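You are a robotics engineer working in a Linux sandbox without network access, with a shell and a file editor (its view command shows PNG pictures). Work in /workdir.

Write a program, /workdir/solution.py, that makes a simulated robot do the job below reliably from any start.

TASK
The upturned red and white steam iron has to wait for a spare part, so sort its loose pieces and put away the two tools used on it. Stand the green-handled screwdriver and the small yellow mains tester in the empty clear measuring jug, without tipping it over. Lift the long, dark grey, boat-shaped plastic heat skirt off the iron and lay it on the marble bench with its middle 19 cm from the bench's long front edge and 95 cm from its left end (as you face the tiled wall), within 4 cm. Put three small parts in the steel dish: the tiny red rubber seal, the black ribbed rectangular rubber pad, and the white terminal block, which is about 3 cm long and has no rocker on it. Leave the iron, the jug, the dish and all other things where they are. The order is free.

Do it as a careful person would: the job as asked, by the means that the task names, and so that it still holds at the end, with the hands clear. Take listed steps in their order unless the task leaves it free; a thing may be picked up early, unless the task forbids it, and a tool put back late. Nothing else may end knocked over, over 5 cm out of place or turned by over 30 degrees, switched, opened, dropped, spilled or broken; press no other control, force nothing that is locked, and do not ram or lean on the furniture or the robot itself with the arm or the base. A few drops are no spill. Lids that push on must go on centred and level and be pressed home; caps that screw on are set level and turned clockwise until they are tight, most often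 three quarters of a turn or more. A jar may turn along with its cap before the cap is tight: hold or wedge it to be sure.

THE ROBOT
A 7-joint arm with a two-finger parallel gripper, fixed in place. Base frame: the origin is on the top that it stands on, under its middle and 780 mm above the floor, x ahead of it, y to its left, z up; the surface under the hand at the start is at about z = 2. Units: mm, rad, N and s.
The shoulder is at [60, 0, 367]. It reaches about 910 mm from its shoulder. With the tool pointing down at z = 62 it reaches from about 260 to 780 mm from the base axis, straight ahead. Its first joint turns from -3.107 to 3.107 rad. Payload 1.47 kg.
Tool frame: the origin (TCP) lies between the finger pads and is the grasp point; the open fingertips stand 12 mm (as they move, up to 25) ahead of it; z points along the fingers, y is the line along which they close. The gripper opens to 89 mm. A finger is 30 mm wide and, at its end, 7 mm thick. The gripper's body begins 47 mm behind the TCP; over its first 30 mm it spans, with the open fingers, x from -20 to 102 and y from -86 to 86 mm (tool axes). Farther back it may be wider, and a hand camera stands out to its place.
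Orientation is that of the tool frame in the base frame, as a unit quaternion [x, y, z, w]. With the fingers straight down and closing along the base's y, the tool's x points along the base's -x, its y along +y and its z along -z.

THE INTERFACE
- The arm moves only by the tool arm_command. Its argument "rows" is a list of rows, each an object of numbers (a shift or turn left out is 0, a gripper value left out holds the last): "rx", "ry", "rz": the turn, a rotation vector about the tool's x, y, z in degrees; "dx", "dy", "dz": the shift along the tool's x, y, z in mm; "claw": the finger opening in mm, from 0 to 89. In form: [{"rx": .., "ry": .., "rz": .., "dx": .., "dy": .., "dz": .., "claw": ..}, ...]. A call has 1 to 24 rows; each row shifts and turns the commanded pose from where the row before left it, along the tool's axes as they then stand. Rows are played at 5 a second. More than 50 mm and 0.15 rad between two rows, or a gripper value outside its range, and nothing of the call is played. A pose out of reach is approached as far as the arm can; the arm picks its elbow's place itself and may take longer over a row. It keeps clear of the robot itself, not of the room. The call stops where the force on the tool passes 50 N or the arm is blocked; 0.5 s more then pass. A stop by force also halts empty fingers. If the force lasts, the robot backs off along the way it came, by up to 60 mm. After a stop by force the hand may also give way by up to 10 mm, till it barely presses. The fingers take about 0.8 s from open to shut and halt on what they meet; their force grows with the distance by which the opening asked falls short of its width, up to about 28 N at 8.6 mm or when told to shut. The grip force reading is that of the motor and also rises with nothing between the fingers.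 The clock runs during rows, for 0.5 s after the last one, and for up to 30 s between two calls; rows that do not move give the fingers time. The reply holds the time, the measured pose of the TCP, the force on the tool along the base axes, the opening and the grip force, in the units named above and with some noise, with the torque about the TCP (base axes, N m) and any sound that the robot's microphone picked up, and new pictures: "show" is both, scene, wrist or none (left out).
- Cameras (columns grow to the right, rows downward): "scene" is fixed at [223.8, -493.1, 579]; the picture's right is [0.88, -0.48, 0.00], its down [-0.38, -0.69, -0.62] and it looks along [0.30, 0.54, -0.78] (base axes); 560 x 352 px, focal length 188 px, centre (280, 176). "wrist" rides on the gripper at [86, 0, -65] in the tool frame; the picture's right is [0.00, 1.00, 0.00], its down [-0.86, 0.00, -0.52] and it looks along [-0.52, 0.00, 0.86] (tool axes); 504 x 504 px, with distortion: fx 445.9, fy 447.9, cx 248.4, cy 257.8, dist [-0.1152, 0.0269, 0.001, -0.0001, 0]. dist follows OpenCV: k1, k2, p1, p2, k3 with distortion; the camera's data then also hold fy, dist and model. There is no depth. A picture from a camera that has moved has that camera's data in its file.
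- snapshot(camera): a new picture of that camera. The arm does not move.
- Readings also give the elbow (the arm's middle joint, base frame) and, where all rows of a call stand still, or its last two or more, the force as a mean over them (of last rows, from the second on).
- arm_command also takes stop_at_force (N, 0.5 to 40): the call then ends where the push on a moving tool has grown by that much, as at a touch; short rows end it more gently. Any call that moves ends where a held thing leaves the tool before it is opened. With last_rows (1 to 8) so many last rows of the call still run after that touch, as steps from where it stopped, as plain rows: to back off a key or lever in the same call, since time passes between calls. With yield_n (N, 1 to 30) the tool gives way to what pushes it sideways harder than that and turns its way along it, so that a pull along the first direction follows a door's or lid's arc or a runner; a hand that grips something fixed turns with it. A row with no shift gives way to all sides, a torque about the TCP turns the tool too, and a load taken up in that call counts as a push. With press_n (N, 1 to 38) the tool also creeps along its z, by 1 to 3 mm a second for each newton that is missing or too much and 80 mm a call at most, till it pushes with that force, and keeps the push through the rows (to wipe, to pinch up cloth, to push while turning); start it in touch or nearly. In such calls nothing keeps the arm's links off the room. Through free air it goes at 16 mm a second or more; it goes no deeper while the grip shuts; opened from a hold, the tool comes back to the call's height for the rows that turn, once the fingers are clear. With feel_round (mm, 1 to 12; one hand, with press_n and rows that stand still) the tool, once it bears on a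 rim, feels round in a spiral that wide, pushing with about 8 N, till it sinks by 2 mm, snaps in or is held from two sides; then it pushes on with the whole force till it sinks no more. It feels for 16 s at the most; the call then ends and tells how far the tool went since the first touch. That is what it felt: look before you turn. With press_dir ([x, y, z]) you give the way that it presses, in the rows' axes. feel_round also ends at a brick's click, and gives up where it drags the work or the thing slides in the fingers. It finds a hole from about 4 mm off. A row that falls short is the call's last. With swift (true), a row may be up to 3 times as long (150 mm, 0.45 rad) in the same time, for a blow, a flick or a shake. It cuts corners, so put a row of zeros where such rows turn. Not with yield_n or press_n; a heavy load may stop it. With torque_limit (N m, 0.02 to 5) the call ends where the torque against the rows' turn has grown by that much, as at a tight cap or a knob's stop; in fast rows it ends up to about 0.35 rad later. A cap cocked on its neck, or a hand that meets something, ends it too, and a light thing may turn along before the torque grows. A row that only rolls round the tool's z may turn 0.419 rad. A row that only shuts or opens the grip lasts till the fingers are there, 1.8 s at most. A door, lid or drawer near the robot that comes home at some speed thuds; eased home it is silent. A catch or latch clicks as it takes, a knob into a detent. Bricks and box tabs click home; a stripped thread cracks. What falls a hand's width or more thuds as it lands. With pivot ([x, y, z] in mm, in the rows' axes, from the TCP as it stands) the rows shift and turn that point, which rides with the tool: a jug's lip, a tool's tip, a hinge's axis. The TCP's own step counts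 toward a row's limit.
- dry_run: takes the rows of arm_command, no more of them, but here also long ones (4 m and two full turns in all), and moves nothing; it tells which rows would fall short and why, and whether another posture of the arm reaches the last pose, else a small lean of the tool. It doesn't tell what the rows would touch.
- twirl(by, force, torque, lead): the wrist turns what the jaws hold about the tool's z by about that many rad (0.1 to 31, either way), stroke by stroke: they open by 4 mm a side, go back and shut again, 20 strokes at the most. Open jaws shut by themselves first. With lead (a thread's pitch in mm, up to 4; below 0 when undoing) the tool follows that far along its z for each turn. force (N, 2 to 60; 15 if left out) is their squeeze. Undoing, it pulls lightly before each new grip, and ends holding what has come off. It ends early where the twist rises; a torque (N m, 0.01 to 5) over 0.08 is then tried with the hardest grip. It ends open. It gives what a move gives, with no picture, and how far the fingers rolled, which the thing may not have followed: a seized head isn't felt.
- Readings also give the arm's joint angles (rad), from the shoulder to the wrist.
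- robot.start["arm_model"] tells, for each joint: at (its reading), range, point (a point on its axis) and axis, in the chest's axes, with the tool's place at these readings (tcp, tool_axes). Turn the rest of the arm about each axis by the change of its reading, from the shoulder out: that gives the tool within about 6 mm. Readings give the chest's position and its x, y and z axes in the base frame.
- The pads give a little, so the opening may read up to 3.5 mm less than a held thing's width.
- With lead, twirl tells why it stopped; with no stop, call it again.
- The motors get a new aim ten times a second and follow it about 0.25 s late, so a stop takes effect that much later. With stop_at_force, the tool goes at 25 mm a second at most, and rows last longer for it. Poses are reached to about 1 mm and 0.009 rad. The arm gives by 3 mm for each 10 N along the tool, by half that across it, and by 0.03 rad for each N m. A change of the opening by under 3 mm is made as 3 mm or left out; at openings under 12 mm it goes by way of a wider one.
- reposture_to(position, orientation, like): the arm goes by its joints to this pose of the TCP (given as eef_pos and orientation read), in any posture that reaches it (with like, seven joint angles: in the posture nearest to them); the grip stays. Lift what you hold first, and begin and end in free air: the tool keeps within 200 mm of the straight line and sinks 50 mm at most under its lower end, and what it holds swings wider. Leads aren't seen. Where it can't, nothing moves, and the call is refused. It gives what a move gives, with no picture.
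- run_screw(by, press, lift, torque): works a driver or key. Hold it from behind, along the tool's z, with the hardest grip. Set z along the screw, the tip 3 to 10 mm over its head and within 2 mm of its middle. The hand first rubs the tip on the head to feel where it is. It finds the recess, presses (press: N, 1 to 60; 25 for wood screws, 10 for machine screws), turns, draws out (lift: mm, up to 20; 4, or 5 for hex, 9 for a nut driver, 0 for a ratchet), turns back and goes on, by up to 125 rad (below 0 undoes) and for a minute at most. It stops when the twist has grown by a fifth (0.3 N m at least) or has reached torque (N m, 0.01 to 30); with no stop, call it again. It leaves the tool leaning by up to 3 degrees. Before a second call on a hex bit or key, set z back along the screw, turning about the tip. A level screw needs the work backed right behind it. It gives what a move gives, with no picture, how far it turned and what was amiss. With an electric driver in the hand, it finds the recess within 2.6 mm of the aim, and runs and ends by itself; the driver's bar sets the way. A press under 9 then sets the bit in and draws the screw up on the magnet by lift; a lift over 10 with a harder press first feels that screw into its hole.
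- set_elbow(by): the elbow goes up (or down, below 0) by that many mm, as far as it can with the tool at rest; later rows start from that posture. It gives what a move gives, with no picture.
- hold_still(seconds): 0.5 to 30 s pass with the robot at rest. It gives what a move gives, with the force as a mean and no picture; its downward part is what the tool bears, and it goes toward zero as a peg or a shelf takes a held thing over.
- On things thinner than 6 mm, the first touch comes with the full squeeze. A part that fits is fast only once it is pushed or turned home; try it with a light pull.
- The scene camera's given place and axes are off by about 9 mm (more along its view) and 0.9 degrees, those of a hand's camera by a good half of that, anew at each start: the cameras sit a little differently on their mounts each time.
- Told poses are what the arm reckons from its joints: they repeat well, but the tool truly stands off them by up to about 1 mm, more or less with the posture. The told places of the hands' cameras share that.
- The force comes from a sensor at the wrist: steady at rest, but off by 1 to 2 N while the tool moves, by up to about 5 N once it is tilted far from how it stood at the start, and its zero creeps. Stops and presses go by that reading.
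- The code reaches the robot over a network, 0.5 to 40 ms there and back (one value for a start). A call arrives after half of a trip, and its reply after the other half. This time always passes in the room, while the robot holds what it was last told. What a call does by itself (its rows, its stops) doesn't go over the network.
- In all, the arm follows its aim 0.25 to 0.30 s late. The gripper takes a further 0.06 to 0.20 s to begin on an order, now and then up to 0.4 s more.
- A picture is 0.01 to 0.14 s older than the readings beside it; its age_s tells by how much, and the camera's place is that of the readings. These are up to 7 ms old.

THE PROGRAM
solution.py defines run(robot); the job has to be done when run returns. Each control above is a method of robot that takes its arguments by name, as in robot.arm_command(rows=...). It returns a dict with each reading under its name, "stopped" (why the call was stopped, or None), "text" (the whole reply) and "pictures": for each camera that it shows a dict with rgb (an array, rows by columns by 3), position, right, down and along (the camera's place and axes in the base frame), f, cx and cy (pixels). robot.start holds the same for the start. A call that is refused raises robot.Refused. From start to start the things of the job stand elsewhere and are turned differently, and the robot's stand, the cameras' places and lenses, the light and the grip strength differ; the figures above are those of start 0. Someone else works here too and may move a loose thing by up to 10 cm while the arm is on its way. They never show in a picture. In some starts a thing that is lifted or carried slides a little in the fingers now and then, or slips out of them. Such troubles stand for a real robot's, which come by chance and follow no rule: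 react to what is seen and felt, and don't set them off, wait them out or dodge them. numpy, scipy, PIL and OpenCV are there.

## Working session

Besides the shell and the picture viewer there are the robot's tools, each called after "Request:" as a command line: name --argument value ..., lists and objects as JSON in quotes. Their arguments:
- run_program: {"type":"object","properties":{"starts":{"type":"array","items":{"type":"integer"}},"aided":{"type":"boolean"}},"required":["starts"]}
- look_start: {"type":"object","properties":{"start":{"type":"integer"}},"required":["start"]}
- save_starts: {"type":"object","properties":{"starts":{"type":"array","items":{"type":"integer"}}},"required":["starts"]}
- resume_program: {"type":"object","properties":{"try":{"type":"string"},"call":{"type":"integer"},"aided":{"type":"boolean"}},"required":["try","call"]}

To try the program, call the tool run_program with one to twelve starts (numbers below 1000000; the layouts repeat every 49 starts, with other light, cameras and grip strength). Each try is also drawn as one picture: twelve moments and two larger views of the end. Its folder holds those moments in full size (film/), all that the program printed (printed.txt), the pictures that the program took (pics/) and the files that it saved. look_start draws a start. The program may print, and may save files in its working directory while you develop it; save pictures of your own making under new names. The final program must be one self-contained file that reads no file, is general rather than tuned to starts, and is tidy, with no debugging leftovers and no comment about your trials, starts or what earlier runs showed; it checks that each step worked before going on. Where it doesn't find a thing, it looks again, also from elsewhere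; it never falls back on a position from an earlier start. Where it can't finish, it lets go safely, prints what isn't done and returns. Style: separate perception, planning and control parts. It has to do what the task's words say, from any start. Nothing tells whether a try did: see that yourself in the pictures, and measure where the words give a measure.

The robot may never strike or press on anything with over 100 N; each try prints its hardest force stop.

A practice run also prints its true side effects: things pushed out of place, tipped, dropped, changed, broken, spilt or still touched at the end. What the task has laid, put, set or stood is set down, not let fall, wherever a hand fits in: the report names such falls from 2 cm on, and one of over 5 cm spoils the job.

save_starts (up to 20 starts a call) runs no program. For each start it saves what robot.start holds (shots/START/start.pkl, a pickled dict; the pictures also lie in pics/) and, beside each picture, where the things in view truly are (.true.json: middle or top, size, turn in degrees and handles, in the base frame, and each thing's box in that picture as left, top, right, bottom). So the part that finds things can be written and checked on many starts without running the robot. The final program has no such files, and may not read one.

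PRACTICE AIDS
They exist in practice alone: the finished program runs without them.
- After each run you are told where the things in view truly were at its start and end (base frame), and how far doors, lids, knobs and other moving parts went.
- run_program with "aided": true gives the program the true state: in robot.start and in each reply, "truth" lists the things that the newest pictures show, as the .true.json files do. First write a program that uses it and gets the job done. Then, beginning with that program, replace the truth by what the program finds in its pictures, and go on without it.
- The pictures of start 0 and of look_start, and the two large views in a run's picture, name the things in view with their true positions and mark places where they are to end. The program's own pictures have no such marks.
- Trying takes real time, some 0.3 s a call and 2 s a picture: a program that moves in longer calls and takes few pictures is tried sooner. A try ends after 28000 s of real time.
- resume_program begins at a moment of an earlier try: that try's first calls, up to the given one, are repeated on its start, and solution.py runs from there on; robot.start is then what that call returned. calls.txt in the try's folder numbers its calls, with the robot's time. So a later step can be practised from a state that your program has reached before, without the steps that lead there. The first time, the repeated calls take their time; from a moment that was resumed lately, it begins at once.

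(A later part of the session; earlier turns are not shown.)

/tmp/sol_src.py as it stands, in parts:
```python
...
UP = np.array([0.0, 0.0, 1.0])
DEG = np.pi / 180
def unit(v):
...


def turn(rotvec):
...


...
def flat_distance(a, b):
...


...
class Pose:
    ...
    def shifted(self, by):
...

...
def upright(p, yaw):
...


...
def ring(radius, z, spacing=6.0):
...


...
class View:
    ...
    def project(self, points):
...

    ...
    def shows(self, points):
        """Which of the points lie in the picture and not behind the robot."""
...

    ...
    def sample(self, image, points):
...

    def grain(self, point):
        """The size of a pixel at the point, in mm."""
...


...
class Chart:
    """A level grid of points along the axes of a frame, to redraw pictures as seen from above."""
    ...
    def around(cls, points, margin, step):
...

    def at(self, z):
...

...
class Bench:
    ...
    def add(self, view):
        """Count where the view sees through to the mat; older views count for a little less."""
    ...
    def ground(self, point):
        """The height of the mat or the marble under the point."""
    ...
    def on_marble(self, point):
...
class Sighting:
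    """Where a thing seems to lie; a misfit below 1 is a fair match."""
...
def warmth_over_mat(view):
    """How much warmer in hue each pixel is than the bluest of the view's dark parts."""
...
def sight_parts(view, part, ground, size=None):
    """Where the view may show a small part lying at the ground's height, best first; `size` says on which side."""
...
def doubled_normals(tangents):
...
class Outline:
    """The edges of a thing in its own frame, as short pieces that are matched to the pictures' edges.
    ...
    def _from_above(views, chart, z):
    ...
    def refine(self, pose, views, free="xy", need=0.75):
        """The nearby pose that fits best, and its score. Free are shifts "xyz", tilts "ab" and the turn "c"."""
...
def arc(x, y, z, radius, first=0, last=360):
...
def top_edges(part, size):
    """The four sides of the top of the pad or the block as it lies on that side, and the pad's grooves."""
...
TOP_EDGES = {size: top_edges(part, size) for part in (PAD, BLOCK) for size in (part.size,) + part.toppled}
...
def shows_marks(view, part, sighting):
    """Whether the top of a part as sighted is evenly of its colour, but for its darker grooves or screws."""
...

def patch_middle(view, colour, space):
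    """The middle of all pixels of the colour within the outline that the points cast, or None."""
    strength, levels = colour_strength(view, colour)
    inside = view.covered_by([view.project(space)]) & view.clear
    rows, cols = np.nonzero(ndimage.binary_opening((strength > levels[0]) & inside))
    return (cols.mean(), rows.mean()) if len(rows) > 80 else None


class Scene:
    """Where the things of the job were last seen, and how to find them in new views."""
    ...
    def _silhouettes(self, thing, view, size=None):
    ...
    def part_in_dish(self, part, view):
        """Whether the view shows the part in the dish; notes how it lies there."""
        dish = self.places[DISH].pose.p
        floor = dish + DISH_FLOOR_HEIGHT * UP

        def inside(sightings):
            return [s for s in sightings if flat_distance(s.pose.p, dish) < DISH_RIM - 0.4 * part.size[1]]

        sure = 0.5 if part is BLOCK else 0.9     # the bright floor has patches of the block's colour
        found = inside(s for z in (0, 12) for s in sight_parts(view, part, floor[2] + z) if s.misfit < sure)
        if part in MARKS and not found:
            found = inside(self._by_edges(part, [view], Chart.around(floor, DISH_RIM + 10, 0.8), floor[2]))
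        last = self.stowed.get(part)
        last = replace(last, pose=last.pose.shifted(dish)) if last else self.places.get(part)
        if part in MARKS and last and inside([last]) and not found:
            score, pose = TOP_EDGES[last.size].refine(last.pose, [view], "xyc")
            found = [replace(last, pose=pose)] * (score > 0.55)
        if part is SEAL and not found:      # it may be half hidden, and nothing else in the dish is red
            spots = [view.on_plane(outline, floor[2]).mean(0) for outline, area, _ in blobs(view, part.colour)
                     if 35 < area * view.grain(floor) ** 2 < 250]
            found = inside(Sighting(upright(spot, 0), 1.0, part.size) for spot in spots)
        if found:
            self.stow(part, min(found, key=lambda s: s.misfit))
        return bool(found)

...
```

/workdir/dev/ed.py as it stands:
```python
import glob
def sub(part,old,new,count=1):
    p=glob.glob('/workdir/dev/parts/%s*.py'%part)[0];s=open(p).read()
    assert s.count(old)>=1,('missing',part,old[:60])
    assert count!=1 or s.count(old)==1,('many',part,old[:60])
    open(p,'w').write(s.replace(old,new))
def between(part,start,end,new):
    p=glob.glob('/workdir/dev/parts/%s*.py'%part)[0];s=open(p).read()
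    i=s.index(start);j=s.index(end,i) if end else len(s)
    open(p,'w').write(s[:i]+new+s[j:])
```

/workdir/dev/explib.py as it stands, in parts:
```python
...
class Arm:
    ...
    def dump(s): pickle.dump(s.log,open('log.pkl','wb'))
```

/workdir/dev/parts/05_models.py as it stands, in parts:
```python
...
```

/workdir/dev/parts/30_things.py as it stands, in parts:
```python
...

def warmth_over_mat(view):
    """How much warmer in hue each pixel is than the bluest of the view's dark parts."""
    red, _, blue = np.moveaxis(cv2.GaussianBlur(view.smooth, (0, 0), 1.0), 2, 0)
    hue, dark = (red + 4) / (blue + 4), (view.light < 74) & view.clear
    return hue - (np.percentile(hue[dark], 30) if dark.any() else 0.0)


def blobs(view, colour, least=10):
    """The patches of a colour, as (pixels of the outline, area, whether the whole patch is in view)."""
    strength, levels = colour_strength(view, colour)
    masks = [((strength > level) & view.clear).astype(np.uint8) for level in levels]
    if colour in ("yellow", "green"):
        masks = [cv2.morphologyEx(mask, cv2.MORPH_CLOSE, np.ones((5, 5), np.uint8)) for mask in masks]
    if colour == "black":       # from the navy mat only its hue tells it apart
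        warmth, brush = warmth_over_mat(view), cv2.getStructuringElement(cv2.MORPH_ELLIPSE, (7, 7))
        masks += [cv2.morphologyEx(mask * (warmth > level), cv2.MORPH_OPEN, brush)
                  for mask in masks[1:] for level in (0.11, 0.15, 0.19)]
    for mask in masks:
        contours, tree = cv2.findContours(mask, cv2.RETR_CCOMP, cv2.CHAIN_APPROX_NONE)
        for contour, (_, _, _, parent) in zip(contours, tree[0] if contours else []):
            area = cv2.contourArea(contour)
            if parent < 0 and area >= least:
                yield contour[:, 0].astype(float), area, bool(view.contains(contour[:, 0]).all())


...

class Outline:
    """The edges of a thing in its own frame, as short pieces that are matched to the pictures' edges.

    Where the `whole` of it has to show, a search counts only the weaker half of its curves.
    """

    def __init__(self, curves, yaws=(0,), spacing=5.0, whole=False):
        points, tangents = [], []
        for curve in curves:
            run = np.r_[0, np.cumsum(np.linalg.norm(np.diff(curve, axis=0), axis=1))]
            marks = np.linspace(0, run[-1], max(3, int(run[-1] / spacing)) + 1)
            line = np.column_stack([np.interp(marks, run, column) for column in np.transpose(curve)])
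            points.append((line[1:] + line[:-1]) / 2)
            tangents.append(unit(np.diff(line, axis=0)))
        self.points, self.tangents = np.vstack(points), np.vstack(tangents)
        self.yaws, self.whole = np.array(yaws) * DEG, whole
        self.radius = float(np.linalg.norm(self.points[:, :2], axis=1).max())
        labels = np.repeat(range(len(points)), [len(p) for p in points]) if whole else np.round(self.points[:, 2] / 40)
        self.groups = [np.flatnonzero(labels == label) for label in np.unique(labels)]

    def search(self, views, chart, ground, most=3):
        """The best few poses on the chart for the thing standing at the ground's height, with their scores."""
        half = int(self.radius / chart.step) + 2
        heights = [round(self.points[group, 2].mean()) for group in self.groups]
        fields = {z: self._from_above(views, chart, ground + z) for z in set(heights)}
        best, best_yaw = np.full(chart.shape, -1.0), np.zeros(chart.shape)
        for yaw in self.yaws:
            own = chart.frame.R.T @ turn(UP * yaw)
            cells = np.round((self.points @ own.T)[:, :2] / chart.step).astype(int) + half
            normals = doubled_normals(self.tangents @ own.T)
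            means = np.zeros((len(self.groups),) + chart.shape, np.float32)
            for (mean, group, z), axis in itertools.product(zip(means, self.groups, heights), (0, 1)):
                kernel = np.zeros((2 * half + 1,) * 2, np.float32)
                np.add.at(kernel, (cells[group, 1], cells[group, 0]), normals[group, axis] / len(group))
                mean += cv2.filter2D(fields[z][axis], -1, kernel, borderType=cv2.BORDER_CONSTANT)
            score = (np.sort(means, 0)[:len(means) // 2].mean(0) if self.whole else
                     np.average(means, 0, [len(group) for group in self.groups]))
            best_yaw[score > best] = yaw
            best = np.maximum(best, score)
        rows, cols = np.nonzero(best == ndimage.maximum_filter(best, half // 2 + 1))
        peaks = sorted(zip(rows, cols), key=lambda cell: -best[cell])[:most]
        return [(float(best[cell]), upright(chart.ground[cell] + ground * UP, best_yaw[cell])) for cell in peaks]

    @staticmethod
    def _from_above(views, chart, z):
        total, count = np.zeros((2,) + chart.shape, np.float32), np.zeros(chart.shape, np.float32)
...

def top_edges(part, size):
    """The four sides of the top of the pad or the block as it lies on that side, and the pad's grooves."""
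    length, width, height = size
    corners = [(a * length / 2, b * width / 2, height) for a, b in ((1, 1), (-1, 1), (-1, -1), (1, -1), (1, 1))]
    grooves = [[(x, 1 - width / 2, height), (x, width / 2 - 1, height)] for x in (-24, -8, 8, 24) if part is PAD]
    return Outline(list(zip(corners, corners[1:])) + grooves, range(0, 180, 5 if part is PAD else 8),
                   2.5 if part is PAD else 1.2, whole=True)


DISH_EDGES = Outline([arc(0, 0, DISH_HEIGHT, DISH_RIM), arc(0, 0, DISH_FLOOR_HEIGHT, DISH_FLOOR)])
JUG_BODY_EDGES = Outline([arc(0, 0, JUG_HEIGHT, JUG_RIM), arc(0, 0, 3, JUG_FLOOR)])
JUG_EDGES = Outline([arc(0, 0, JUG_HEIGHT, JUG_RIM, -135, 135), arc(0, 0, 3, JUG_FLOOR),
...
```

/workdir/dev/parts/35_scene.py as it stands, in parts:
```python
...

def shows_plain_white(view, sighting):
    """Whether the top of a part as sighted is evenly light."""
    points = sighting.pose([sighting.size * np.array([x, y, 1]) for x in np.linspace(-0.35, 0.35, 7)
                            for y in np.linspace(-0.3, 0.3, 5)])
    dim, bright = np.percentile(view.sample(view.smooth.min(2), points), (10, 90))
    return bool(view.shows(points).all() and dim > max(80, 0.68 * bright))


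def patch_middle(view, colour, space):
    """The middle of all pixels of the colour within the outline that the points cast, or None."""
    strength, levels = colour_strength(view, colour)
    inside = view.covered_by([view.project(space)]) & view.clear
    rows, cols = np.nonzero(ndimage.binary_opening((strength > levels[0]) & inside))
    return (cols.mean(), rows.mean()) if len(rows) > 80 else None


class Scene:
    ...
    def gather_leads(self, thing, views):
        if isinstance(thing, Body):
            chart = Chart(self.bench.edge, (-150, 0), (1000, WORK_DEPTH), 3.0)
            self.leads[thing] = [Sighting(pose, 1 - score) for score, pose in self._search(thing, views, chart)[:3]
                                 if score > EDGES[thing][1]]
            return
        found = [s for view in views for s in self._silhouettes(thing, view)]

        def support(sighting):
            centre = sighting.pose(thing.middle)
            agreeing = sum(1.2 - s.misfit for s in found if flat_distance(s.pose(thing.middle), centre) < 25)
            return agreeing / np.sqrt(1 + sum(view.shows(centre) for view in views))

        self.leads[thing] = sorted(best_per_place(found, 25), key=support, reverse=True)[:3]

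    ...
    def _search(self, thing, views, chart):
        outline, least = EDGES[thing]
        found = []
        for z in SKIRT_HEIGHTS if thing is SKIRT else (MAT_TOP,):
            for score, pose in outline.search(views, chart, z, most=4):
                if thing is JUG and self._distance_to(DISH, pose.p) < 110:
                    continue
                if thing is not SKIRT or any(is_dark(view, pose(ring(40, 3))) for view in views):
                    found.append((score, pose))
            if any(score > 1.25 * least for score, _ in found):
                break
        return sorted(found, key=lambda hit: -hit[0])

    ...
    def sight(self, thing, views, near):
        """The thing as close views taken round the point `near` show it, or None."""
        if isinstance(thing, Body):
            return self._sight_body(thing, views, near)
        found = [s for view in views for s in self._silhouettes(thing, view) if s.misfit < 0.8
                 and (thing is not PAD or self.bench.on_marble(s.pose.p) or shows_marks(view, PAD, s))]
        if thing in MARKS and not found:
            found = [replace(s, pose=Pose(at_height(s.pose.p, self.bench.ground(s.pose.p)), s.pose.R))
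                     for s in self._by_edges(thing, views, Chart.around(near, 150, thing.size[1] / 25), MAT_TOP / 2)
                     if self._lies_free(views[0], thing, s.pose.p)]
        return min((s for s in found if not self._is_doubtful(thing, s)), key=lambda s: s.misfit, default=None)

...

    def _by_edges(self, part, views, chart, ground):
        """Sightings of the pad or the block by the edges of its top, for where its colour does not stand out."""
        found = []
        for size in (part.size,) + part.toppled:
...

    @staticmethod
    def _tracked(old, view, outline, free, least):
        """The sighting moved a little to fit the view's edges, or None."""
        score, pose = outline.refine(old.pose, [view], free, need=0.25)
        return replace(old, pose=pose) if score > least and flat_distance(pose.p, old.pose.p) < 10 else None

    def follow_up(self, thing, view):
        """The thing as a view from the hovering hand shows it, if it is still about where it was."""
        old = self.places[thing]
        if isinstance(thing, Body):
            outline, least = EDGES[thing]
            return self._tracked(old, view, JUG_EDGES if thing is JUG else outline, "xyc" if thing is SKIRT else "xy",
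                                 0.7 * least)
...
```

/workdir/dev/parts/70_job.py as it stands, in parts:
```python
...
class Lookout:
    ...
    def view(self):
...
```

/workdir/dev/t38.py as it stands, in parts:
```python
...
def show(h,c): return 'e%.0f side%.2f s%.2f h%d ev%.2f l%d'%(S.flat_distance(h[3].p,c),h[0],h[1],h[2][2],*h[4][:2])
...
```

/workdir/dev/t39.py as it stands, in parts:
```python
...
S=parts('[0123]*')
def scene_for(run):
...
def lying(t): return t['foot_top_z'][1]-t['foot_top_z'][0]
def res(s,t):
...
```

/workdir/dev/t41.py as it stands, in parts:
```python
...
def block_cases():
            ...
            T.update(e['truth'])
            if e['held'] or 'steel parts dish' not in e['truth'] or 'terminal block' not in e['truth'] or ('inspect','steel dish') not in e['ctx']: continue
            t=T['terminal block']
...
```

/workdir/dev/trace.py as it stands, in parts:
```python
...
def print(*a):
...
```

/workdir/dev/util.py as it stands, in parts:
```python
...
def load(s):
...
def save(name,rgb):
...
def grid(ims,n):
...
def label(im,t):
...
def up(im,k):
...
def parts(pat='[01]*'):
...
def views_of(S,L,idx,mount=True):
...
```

```bash
cd /workdir/dev; export OMP_NUM_THREADS=1 OPENBLAS_NUM_THREADS=1; sed -n 110,200p parts/05_models.py | grep -n "PAD\|BLOCK\|SEAL"; cat > /tmp/ed1.py <<'EOF'
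import sys; sys.path.insert(0,'/workdir/dev')
from ed import *
between('30','class Outline:','    @staticmethod\n    def _from_above','''class Outline:
    """The edges of a thing in its own frame, as short pieces that are matched to the pictures' edges."""

    def __init__(self, curves, yaws=(0,), spacing=5.0):
        points, tangents = [], []
        for curve in curves:
            run = np.r_[0, np.cumsum(np.linalg.norm(np.diff(curve, axis=0), axis=1))]
            marks = np.linspace(0, run[-1], max(3, int(run[-1] / spacing)) + 1)
            line = np.column_stack([np.interp(marks, run, column) for column in np.transpose(curve)])
            points.append((line[1:] + line[:-1]) / 2)
            tangents.append(unit(np.diff(line, axis=0)))
        self.points, self.tangents = np.vstack(points), np.vstack(tangents)
        self.yaws = np.array(yaws) * DEG
        self.radius = float(np.linalg.norm(self.points[:, :2], axis=1).max())
        levels = np.round(self.points[:, 2] / 40)
        self.layers = [np.flatnonzero(levels == level) for level in np.unique(levels)]

    def search(self, views, chart, ground, most=4):
        """The best few poses on the chart for the thing standing at the ground's height, with their scores."""
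        half = int(self.radius / chart.step) + 2
        fields = [self._from_above(views, chart, ground + self.points[layer, 2].mean()) for layer in self.layers]
        best, best_yaw = np.full(chart.shape, -1.0), np.zeros(chart.shape)
        for yaw in self.yaws:
            own = chart.frame.R.T @ turn(UP * yaw)
            cells = np.round((self.points @ own.T)[:, :2] / chart.step).astype(int) + half
            normals = doubled_normals(self.tangents @ own.T) / len(cells)
            score = np.zeros(chart.shape, np.float32)
            for (layer, edges), axis in itertools.product(zip(self.layers, fields), (0, 1)):
                kernel = np.zeros((2 * half + 1,) * 2, np.float32)
                np.add.at(kernel, (cells[layer, 1], cells[layer, 0]), normals[layer, axis])
                score += cv2.filter2D(edges[axis], -1, kernel, borderType=cv2.BORDER_CONSTANT)
            best_yaw[score > best] = yaw
            best = np.maximum(best, score)
        rows, cols = np.nonzero(best == ndimage.maximum_filter(best, half // 2 + 1))
        peaks = sorted(zip(rows, cols), key=lambda cell: -best[cell])[:most]
        return [(float(best[cell]), upright(chart.ground[cell] + ground * UP, best_yaw[cell])) for cell in peaks]

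''')
between('30','def top_edges','DISH_EDGES =','''def top_edges(part, size):
    """The outline of the top of the pad or the block as it lies on that side, with its grooves or screws."""
    length, width, height = size
    corners = [(a * length / 2, b * width / 2, height) for a, b in ((1, 1), (-1, 1), (-1, -1), (1, -1), (1, 1))]
    if part is PAD:
        grooves = [[(x, 1 - width / 2, height), (x, width / 2 - 1, height)] for x in (-24, -8, 8, 24)]
        return Outline([corners] + grooves, range(0, 180, 5), 2.5)
    return Outline([corners] + [arc(x, 0, height, 2.1) for x in (-6, 6) if size == part.size], range(0, 180, 8), 1.2)


''')
sub('35',"outline.search(views, chart, z, most=4)","outline.search(views, chart, z)")
between('35','def shows_plain_white','def patch_middle','')
between('35','    def _by_edges','    @staticmethod\n    def _tracked','''    @staticmethod
    def _by_edges(part, views, chart, ground):
        """Sightings of the pad or the block by the edges and marks of its top, for where its colour does not show."""
        found = []
        for size in (part.size,) + part.toppled * (part is PAD):
            for score, pose in TOP_EDGES[size].search(views, chart, ground, most=6):
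                if score > 0.25:
                    score, pose = TOP_EDGES[size].refine(pose, views, "xyc")
                    found.append(Sighting(pose, 1 - score, size))
        return [s for s in found if s.misfit < 0.62 and any(shows_marks(view, part, s) for view in views)]

''')
sub('35','''if s.misfit < 0.8
                 and (thing is not PAD or self.bench.on_marble(s.pose.p) or shows_marks(view, PAD, s))]''','''
                 if (s.misfit < 0.8 and (thing is not PAD or self.bench.on_marble(s.pose.p)))
                 or (thing is PAD and shows_marks(view, PAD, s))]''')
sub('35','self._silhouettes(thing, view) \n','self._silhouettes(thing, view)\n')
between('30','def warmth_over_mat','def blobs','''def warmth_over_mat(view):
    """How much warmer in hue each pixel is than the bluest of the view's dark parts."""
    red, _, blue = np.moveaxis(cv2.GaussianBlur(view.smooth, (0, 0), 1.0), 2, 0)
    hue, dark = (red + 4) / (blue + 4), (view.light < 74) & view.clear
    return hue - (np.percentile(hue[dark], 30) if dark.any() else 0.0)


def warmth_over_surroundings(view):
    """How much warmer in hue each pixel is than what lies round it."""
    red, _, blue = np.moveaxis(view.smooth, 2, 0)
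    hue = (red + 4) / (blue + 4)
    return hue - cv2.medianBlur(np.clip(170 * hue, 0, 255).astype(np.uint8), 81) / 170


''')
sub('30','''                  for mask in masks[1:] for level in (0.11, 0.15, 0.19)]
''','''                  for mask in masks[1:] for level in (0.11, 0.15, 0.19)]
    if colour == "white":       # and so it is with white on marble or steel
        warmth, brush = warmth_over_surroundings(view), np.ones((3, 3), np.uint8)
        masks += [cv2.morphologyEx(masks[1] * (warmth > level), cv2.MORPH_OPEN, brush) for level in (0.035, 0.06, 0.1)]
''')
EOF
python /tmp/ed1.py; python t39.py 034_start404 034_start408 035_start401 035_start404
```

```text
14:SEAL = Part("red rubber seal", "red", (13.4, 13.4, 7.0), ((13.4, 7.0, 13.4),), profile=((6.5, 0), (7, 2), (7, 4), (5, 7)))
15:BLOCK = Part("white terminal block", "white", (26.0, 17.0, 11.0), ((26.0, 11.0, 17.0), (17.0, 11.0, 26.0)))
16:PAD = Part("black rubber pad", "black", (80.0, 36.0, 12.0), ((80.0, 12.0, 36.0),), chamfer=2.5)
42:PARTS, TOOLS = (PAD, BLOCK, SEAL), (TESTER, SCREWDRIVER)

 404 14 black mat h 12.0: e1 m0.17 | e1 m0.51 | e3 m0.46 | e2 m0.47 | 
 404 19 black edge h 15.0: e2 m0.31 WRONGSIZE | e2 m0.42 WRONGSIZE | e1 m0.32 WRONGSIZE | e1 m0.44 WRONGSIZE | 
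 408 12 black mat h 12.0: e4 m0.29 | e4 m0.28 | e3 m0.28 | e3 m0.30 | 
 408 17 black edge h 16.0: e3 m0.22 WRONGSIZE | e2 m0.64 WRONGSIZE | e0 m0.81 WRONGSIZE | e2 m0.61 WRONGSIZE | 
 408 23 white marble h 11.0: e1 m0.77 | e1 m0.77 | e2 m0.64 | e3 m0.27 | 
 401 14 black mat h 12.0: e4 m0.29 | e4 m0.47 | NONE | e3 m0.36 | 
 401 19 black marble h 12.0: e4 m0.43 | e2 m0.39 | e3 m0.32 | e2 m0.41 | 
 401 24 black marble h 36.0: e2 m0.63 | e2 m0.50 | e2 m0.55 | e2 m0.51 | 
 401 29 black edge h 36.0: e4 m0.65 | e2 m0.93 | e4 m0.87 | e2 m0.71 | 
 401 34 black mat h 36.0: e5 m0.94 | e3 m0.94 | e3 m0.91 | e2 m0.54 | 
 401 39 black dish h 36.0: e2 m0.66 | NONE | e3 m0.31 | e2 m0.19 | 
 401 47 white marble h 11.0: e4 m0.79 | e2 m0.07 | e3 m0.53 | e2 m0.66 | 
 404 12 black mat h 12.0: NONE | NONE | NONE | 
 404 17 black marble h 12.0: e2 m0.31 | e1 m0.32 | e2 m0.32 | e1 m0.32 | 
 404 22 black marble h 36.0: e1 m0.45 | e0 m0.46 | e2 m0.67 | e1 m0.44 | 
 404 27 black edge h 36.0: NONE | e1 m0.74 | NONE | e1 m0.66 | 
 404 32 black mat h 36.0: NONE | e1 m0.48 | NONE | e2 m0.61 | 
 404 37 black dish h 36.0: e3 m0.71 | NONE | e4 m0.89 | e1 m0.46 | 
```

```bash
cd /workdir/dev; export OMP_NUM_THREADS=1 OPENBLAS_NUM_THREADS=1; rm -f ../view/*; cat > t42.py <<'EOF'
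from t39 import *
ims=[]
for run,idx in (('035_start404',(12,13,14,15,27,29,32,34,38)),('035_start401',(16,40))):
  sc,L=scene_for(run)
  for i in idx:
    e=L['log'][i]
    if 'black ribbed rubber pad' not in e['truth']: continue
    t=e['truth']['black ribbed rubber pad'];c=np.array(t['centre'],float);v=views_of(S,L,[i])[0]
    size=S.PAD.size if lying(t)<20 else S.PAD.toppled[0]
    sil=[s for s in S.sight_parts(v,S.PAD,t['foot_top_z'][0]) if S.flat_distance(s.pose.p,c)<15]
    best=max((S.TOP_EDGES[size].refine(S.upright([*c[:2],t['foot_top_z'][0]],y*S.DEG),[v],'xyc') for y in range(0,180,10)),key=lambda h:h[0])
    s=S.Sighting(best[1],0,size)
    print(run,i,'dist %.0f'%np.linalg.norm(v.pose.p-c),'sil',[(round(s.misfit,2),S.shows_marks(v,S.PAD,s)) for s in sil],'edge %.2f e%.0f'%(best[0],S.flat_distance(best[1].p,c)),S.shows_marks(v,S.PAD,s),
      [(round(a,2),round(S.flat_distance(p.p,c))) for a,p in S.TOP_EDGES[size].search([v],S.Chart.around(c+[25,-20,0],150,36/25),1,most=6)])
    px=v.project(c[None])[0].astype(int);w=100;x,y=np.clip(px,w,503-w)
    im=(255*(v.rgb/255.)**0.6).astype(np.uint8).copy()
    for p in v.project(best[1](S.TOP_EDGES[size].points)).astype(int)[::2]: im[np.clip(p[1],0,503),np.clip(p[0],0,503)]=(0,255,0)
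    ims.append(label(im[y-w:y+w,x-w:x+w],'%s %d'%(run[-3:],i)))
save('a.png',grid(ims,6))
EOF
python t42.py
```

```text
035_start404 12 dist 316 sil [] edge 0.00 e0 False [(0.36, 119), (0.36, 100), (0.36, 109), (0.35, 91), (0.34, 88), (0.31, 101)]
035_start404 13 dist 377 sil [] edge 0.73 e3 True [(0.59, 17), (0.36, 105), (0.35, 114), (0.35, 99), (0.35, 124), (0.33, 94)]
035_start404 14 dist 288 sil [] edge 0.27 e6 False [(0.36, 106), (0.36, 97), (0.35, 119), (0.34, 83), (0.34, 86), (0.32, 98)]
035_start404 15 dist 338 sil [] edge 0.66 e18 True [(0.45, 15), (0.44, 33), (0.35, 105), (0.35, 114), (0.35, 123), (0.34, 99)]
035_start404 27 dist 258 sil [] edge 0.41 e3 True [(0.53, 49), (0.51, 56), (0.49, 104), (0.47, 104), (0.45, 63), (0.44, 73)]
035_start404 29 dist 252 sil [] edge 0.39 e4 True [(0.57, 64), (0.53, 88), (0.52, 52), (0.51, 81), (0.51, 68), (0.45, 92)]
035_start404 32 dist 260 sil [(0.97, False)] edge 0.46 e3 True [(0.55, 42), (0.55, 41), (0.53, 96), (0.51, 56), (0.51, 102), (0.5, 114)]
035_start404 34 dist 243 sil [] edge 0.44 e2 True [(0.55, 53), (0.54, 84), (0.54, 43), (0.53, 68), (0.53, 60), (0.53, 41)]
035_start404 38 dist 254 sil [] edge 0.51 e2 True [(0.53, 109), (0.53, 140), (0.52, 109), (0.51, 95), (0.51, 103), (0.5, 108)]
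035_start401 16 dist 282 sil [] edge 0.45 e2 False [(0.43, 2), (0.39, 97), (0.35, 84), (0.33, 53), (0.31, 81), (0.31, 67)]
035_start401 40 dist 250 sil [] edge 0.64 e6 False [(0.78, 2), (0.56, 112), (0.55, 139), (0.44, 91), (0.42, 139), (0.41, 74)]
```

View /workdir/view/a.png

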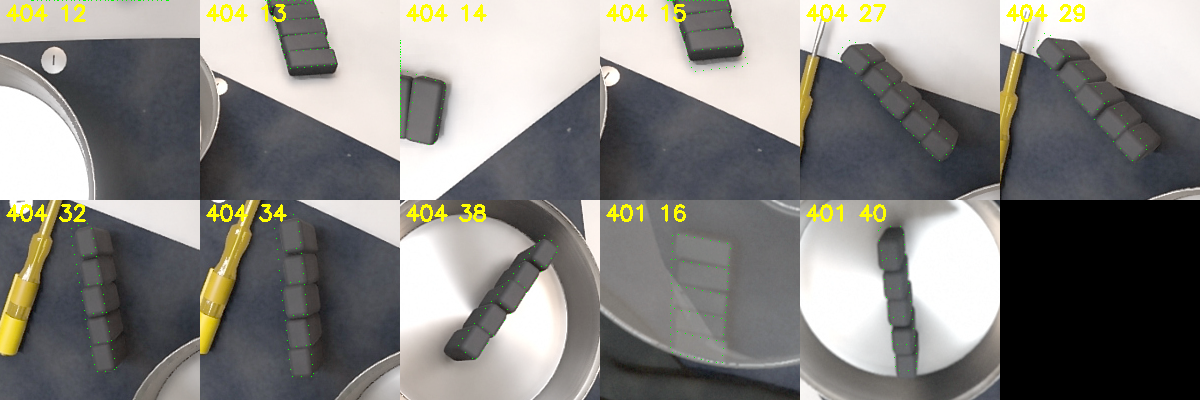

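```bash
cd /workdir/dev; export OMP_NUM_THREADS=1 OPENBLAS_NUM_THREADS=1; python - <<'EOF'
from ed import *
sub('35','ground, most=6):','ground, most=20):')
EOF
time python t39.py 035_start401 035_start404 | grep -v "h 12"
cat > t43.py <<'EOF'
from t41 import *
# block in/out of the dish
for run,i,t,v in block_cases():
    sc,L=scene_for(run) if False else (S.Scene(),log(run));T={}
    for e in L['log'][:i+1]: T.update(e['truth'])
    D=np.array(T['steel parts dish']['centre'],float);D[2]=2;sc.places[S.DISH]=S.Sighting(S.upright(D,0),0)
    c=np.array(t['centre'],float)
    if S.flat_distance(c,D)>70: continue
    ok=sc.part_in_dish(S.BLOCK,v);s=sc.stowed.get(S.BLOCK)
    al=[(round(x.misfit,2),round(S.flat_distance(x.pose.p,c))) for z in (0,12) for x in S.sight_parts(v,S.BLOCK,2+S.DISH_FLOOR_HEIGHT+z) if S.flat_distance(x.pose.p,D)<75]
    print(run,i,lying(t),res(s and S.replace(s,pose=s.pose.shifted(D)),t),al)
EOF
python t43.py
```

```text
 401 24 black marble h 36.0: e2 m0.63 | e2 m0.50 | e2 m0.55 | e2 m0.51 | 
 401 29 black edge h 36.0: e4 m0.65 | e2 m0.93 | e4 m0.87 | e2 m0.71 | 
 401 34 black mat h 36.0: e5 m0.94 | e3 m0.94 | e3 m0.91 | e2 m0.54 | 
 401 39 black dish h 36.0: e2 m0.66 | NONE | e3 m0.31 | e2 m0.19 | 
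 401 47 white marble h 11.0: e4 m0.79 | e2 m0.07 | e3 m0.53 | e2 m0.66 | 
 404 22 black marble h 36.0: e1 m0.45 | e0 m0.46 | e2 m0.67 | e1 m0.44 | 
 404 27 black edge h 36.0: e3 m0.58 | e1 m0.74 | e3 m0.59 | e1 m0.66 | 
 404 32 black mat h 36.0: e3 m0.52 | e1 m0.48 | e2 m0.54 | e2 m0.61 | 
 404 37 black dish h 36.0: e3 m0.71 | NONE | e4 m0.89 | e1 m0.46 | 
033_start323 18 26.0 NONE [(0.79, 1), (0.98, 2)]
033_start323 19 26.0 NONE [(0.73, 1), (0.74, 2)]
033_start323 20 26.0 NONE []
033_start323 21 26.0 NONE [(0.93, 1), (0.95, 7)]
033_start323 23 26.0 NONE [(0.75, 1), (0.94, 5)]
031_start215 20 11.0 e3 m0.26 [(0.26, 3), (0.46, 6)]
031_start216 20 11.0 e1 m0.30 [(0.3, 1), (0.41, 2)]
031_start221 20 11.0 e1 m0.25 [(0.8, 1), (0.75, 4)]
031_start223 20 11.0 e1 m0.29 [(0.29, 1), (0.43, 2)]
031_start224 22 11.0 e2 m0.41 [(0.41, 2), (0.5, 2)]
031_start227 20 11.0 e3 m0.30 [(0.3, 3), (0.48, 4)]
031_start230 21 11.0 e1 m0.42 [(0.85, 1)]
031_start235 18 11.0 e2 m0.28 [(0.28, 2), (0.45, 4)]
032_start321 20 11.0 e1 m0.15 []
032_start334 20 11.0 e3 m0.11 [(0.97, 2), (0.86, 1)]
032_start335 18 11.0 e1 m0.31 [(0.31, 1), (0.45, 3)]
032_start336 18 11.0 e2 m0.26 [(0.26, 2), (0.37, 2)]
032_start337 20 11.0 e1 m0.34 [(0.34, 1), (0.48, 2)]
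032_start338 18 11.0 e1 m0.29 [(0.29, 1), (0.4, 2)]
032_start339 20 11.0 e2 m-0.05 []
032_start340 20 11.0 e1 m0.25 [(0.25, 1), (0.44, 2)]
032_start341 18 11.0 e2 m0.34 [(0.34, 2), (0.46, 2)]
033_start309 18 11.0 e1 m0.37 [(0.37, 1), (0.53, 3)]
033_start312 18 11.0 e2 m0.38 [(0.38, 2), (0.57, 1)]
033_start316 20 11.0 e1 m0.05 [(0.69, 2), (0.84, 3)]
033_start323 19 26.0 NONE [(0.73, 1), (0.74, 2)]
033_start324 18 11.0 e2 m-0.15 [(0.53, 1), (0.67, 4)]
033_start327 18 11.0 e1 m0.20 [(0.2, 1), (0.3, 3)]
033_start330 100 11.0 e3 m0.10 [(0.58, 4), (0.77, 5)]
033_start342 18 11.0 e2 m0.25 [(0.25, 2), (0.42, 1)]
real	0m18.270s
user	0m18.160s
sys	0m0.343s
```

```bash
cd /workdir/dev; export OMP_NUM_THREADS=1 OPENBLAS_NUM_THREADS=1; cat > t44.py <<'EOF'
from t41 import *
def top_warm(v,s,W):
    pts=s.pose([s.size*np.array([x,y,1]) for x in np.linspace(-0.35,0.35,7) for y in np.linspace(-0.3,0.3,5)])
    return float(np.median(v.sample(W,pts)))
rows=[];ims=[]
for d in sorted(glob.glob('/workdir/runs/03[0-5]_*')):
    run=os.path.basename(d)
    try: L=log(run)
    except Exception: continue
    T={};n=0
    for i,e in enumerate(L['log']):
        T.update(e['truth'])
        if 'steel parts dish' not in e['truth'] or 'terminal block' not in T or 'pic' not in e: continue
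        D=np.array(T['steel parts dish']['centre'],float);D[2]=2
        if np.linalg.norm(np.array(e['pic']['position'])-D)>420: continue
        v=views_of(S,L,[i])[0]
        if not v.shows(D): continue
        c=np.array(T['terminal block']['centre'],float)
        W=S.warmth_over_surroundings(v)
        for z in (0,12):
          for x in S.sight_parts(v,S.BLOCK,2+S.DISH_FLOOR_HEIGHT+z):
            if S.flat_distance(x.pose.p,D)<S.DISH_RIM-0.4*17:
                rows.append((run,i,z,S.flat_distance(x.pose.p,c)<12,x.misfit,top_warm(v,x,W),x.size,bool(e['held']),v.project(x.pose.p[None])[0]))
pickle.dump(rows,open('/tmp/rows.pkl','wb'))
tr=[r for r in rows if r[3]];fa=[r for r in rows if not r[3]]
print(len(tr),len(fa))
print('true warm pct',np.percentile([r[5] for r in tr],(1,5,25,50)).round(3))
print('false',len(fa));
for r in sorted(fa,key=lambda r:-r[5])[:40]: print(r[0],r[1],r[2],'m%.2f w%.3f'%(r[4],r[5]),r[6],r[7])
print('false low misfit',[(r[0],r[1],round(r[4],2),round(r[5],3)) for r in fa if r[4]<0.55])
EOF
time python t44.py
```

```text
312 6
true warm pct [-0.016  0.04   0.072  0.089]
false 6
033_start312 41 0 m0.75 w0.079 (17.0, 11.0, 26.0) False
033_start312 41 12 m0.88 w0.077 (17.0, 11.0, 26.0) False
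031_start216 42 0 m0.83 w0.073 (17.0, 11.0, 26.0) False
031_start216 42 12 m0.86 w0.072 (17.0, 11.0, 26.0) False
031_start235 13 0 m0.93 w0.016 (26.0, 17.0, 11.0) True
032_start334 19 0 m0.93 w-0.002 (17.0, 11.0, 26.0) True
false low misfit []
real	0m59.439s
user	0m59.638s
sys	0m2.108s
```

```bash
cd /workdir/dev; export OMP_NUM_THREADS=1 OPENBLAS_NUM_THREADS=1; python - <<'EOF'
from ed import *
sub('35','''def patch_middle(''','''def shows_warm_white(view, sighting):
    """Whether the top of a part as sighted is of a warmer hue than the marble or steel round it."""
    top = sighting.pose(ring(0.3 * sighting.size[1], sighting.size[2], 2))
    return bool(np.median(view.sample(warmth_over_surroundings(view), top)) > 0.035)


def patch_middle(''')
sub('35','''        sure = 0.5 if part is BLOCK else 0.9     # the bright floor has patches of the block's colour
        found = inside(s for z in (0, 12) for s in sight_parts(view, part, floor[2] + z) if s.misfit < sure)
''','''        found = inside(s for z in (0, 12) for s in sight_parts(view, part, floor[2] + z))
        if part is BLOCK:       # the bright floor has white patches too
            found = [s for s in found if s.misfit < 0.5 or shows_warm_white(view, s)]
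''')
EOF
python t43.py | grep 323
cat > t45.py <<'EOF'
from t41 import *
# false sightings of block / pad in all free-handed views
rows=[];ims=[]
for d in sorted(glob.glob('/workdir/runs/03[1-3]_*'))[int(sys.argv[1])::2]:
    run=os.path.basename(d)
    sc,L=scene_for(run);T={}
    for i,e in enumerate(L['log'][:34]):
        T.update(e['truth'])
        if e['held'] or 'terminal block' not in T or 'steel parts dish' not in T or 'measuring jug' not in T: continue
        D=np.array(T['steel parts dish']['centre'],float);D[2]=2;sc.places[S.DISH]=S.Sighting(S.upright(D,0),0)
        D=np.array(T['measuring jug']['centre'],float);D[2]=2;sc.places[S.JUG]=S.Sighting(S.upright(D,0),0)
        v=views_of(S,L,[i])[0]
        for part,name in ((S.BLOCK,'terminal block'),):
            c=np.array(T[name]['centre'],float)
            for s in sc._silhouettes(part,v):
                ok=S.flat_distance(s.pose.p,c)<15
                near=min(T,key=lambda n:np.linalg.norm(np.array(T[n].get('centre',[1e4]*3))-s.pose.p))
                rows.append((run,i,ok,s.misfit,s.size,v.grain(s.pose.p),near,S.shows_warm_white(v,s)))
                if not ok and s.misfit<0.8:
                    px=v.project(s.pose.p[None])[0].astype(int);w=45;x,y=np.clip(px,w,503-w)
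                    ims.append(label(up(v.rgb[y-w:y+w,x-w:x+w],1.6),'%.2f %.1f'%(s.misfit,v.grain(s.pose.p))))
pickle.dump((rows,ims),open('/tmp/rows%s.pkl'%sys.argv[1],'wb'))
EOF
time (python t45.py 0 & python t45.py 1; wait); python - <<'EOF'
import pickle,collections,numpy as np
from util import *
rows,ims=[],[]
for k in (0,1):
    r,i=pickle.load(open('/tmp/rows%d.pkl'%k,'rb'));rows+=r;ims+=i
print(len(rows),sum(r[2] for r in rows))
print('true misfit',np.percentile([r[3] for r in rows if r[2]],(50,90,99)).round(2))
f=[r for r in rows if not r[2] and r[3]<0.8]
print(len(f),collections.Counter((r[6],r[5]<0.9) for r in f))
print(sorted(round(r[3],2) for r in f if r[5]<0.9))
save('a.png',grid(ims[:60],10))
EOF
```

```text
033_start323 18 26.0 e1 m0.79 [(0.79, 1), (0.98, 2)]
033_start323 19 26.0 e1 m0.73 [(0.73, 1), (0.74, 2)]
033_start323 20 26.0 NONE []
033_start323 21 26.0 e1 m0.93 [(0.93, 1), (0.95, 7)]
033_start323 23 26.0 e1 m0.75 [(0.75, 1), (0.94, 5)]
033_start323 19 26.0 e1 m0.73 [(0.73, 1), (0.74, 2)]
244 180
true misfit [0.29 0.51 0.74]
8 Counter({('yellow mains tester', np.False_): 5, ('red steam seal', np.False_): 1, ('black ribbed rubber pad', np.False_): 1, ('measuring jug', np.True_): 1})
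[0.51]
real	0m37.148s
user	1m8.523s
sys	0m0.542s
```

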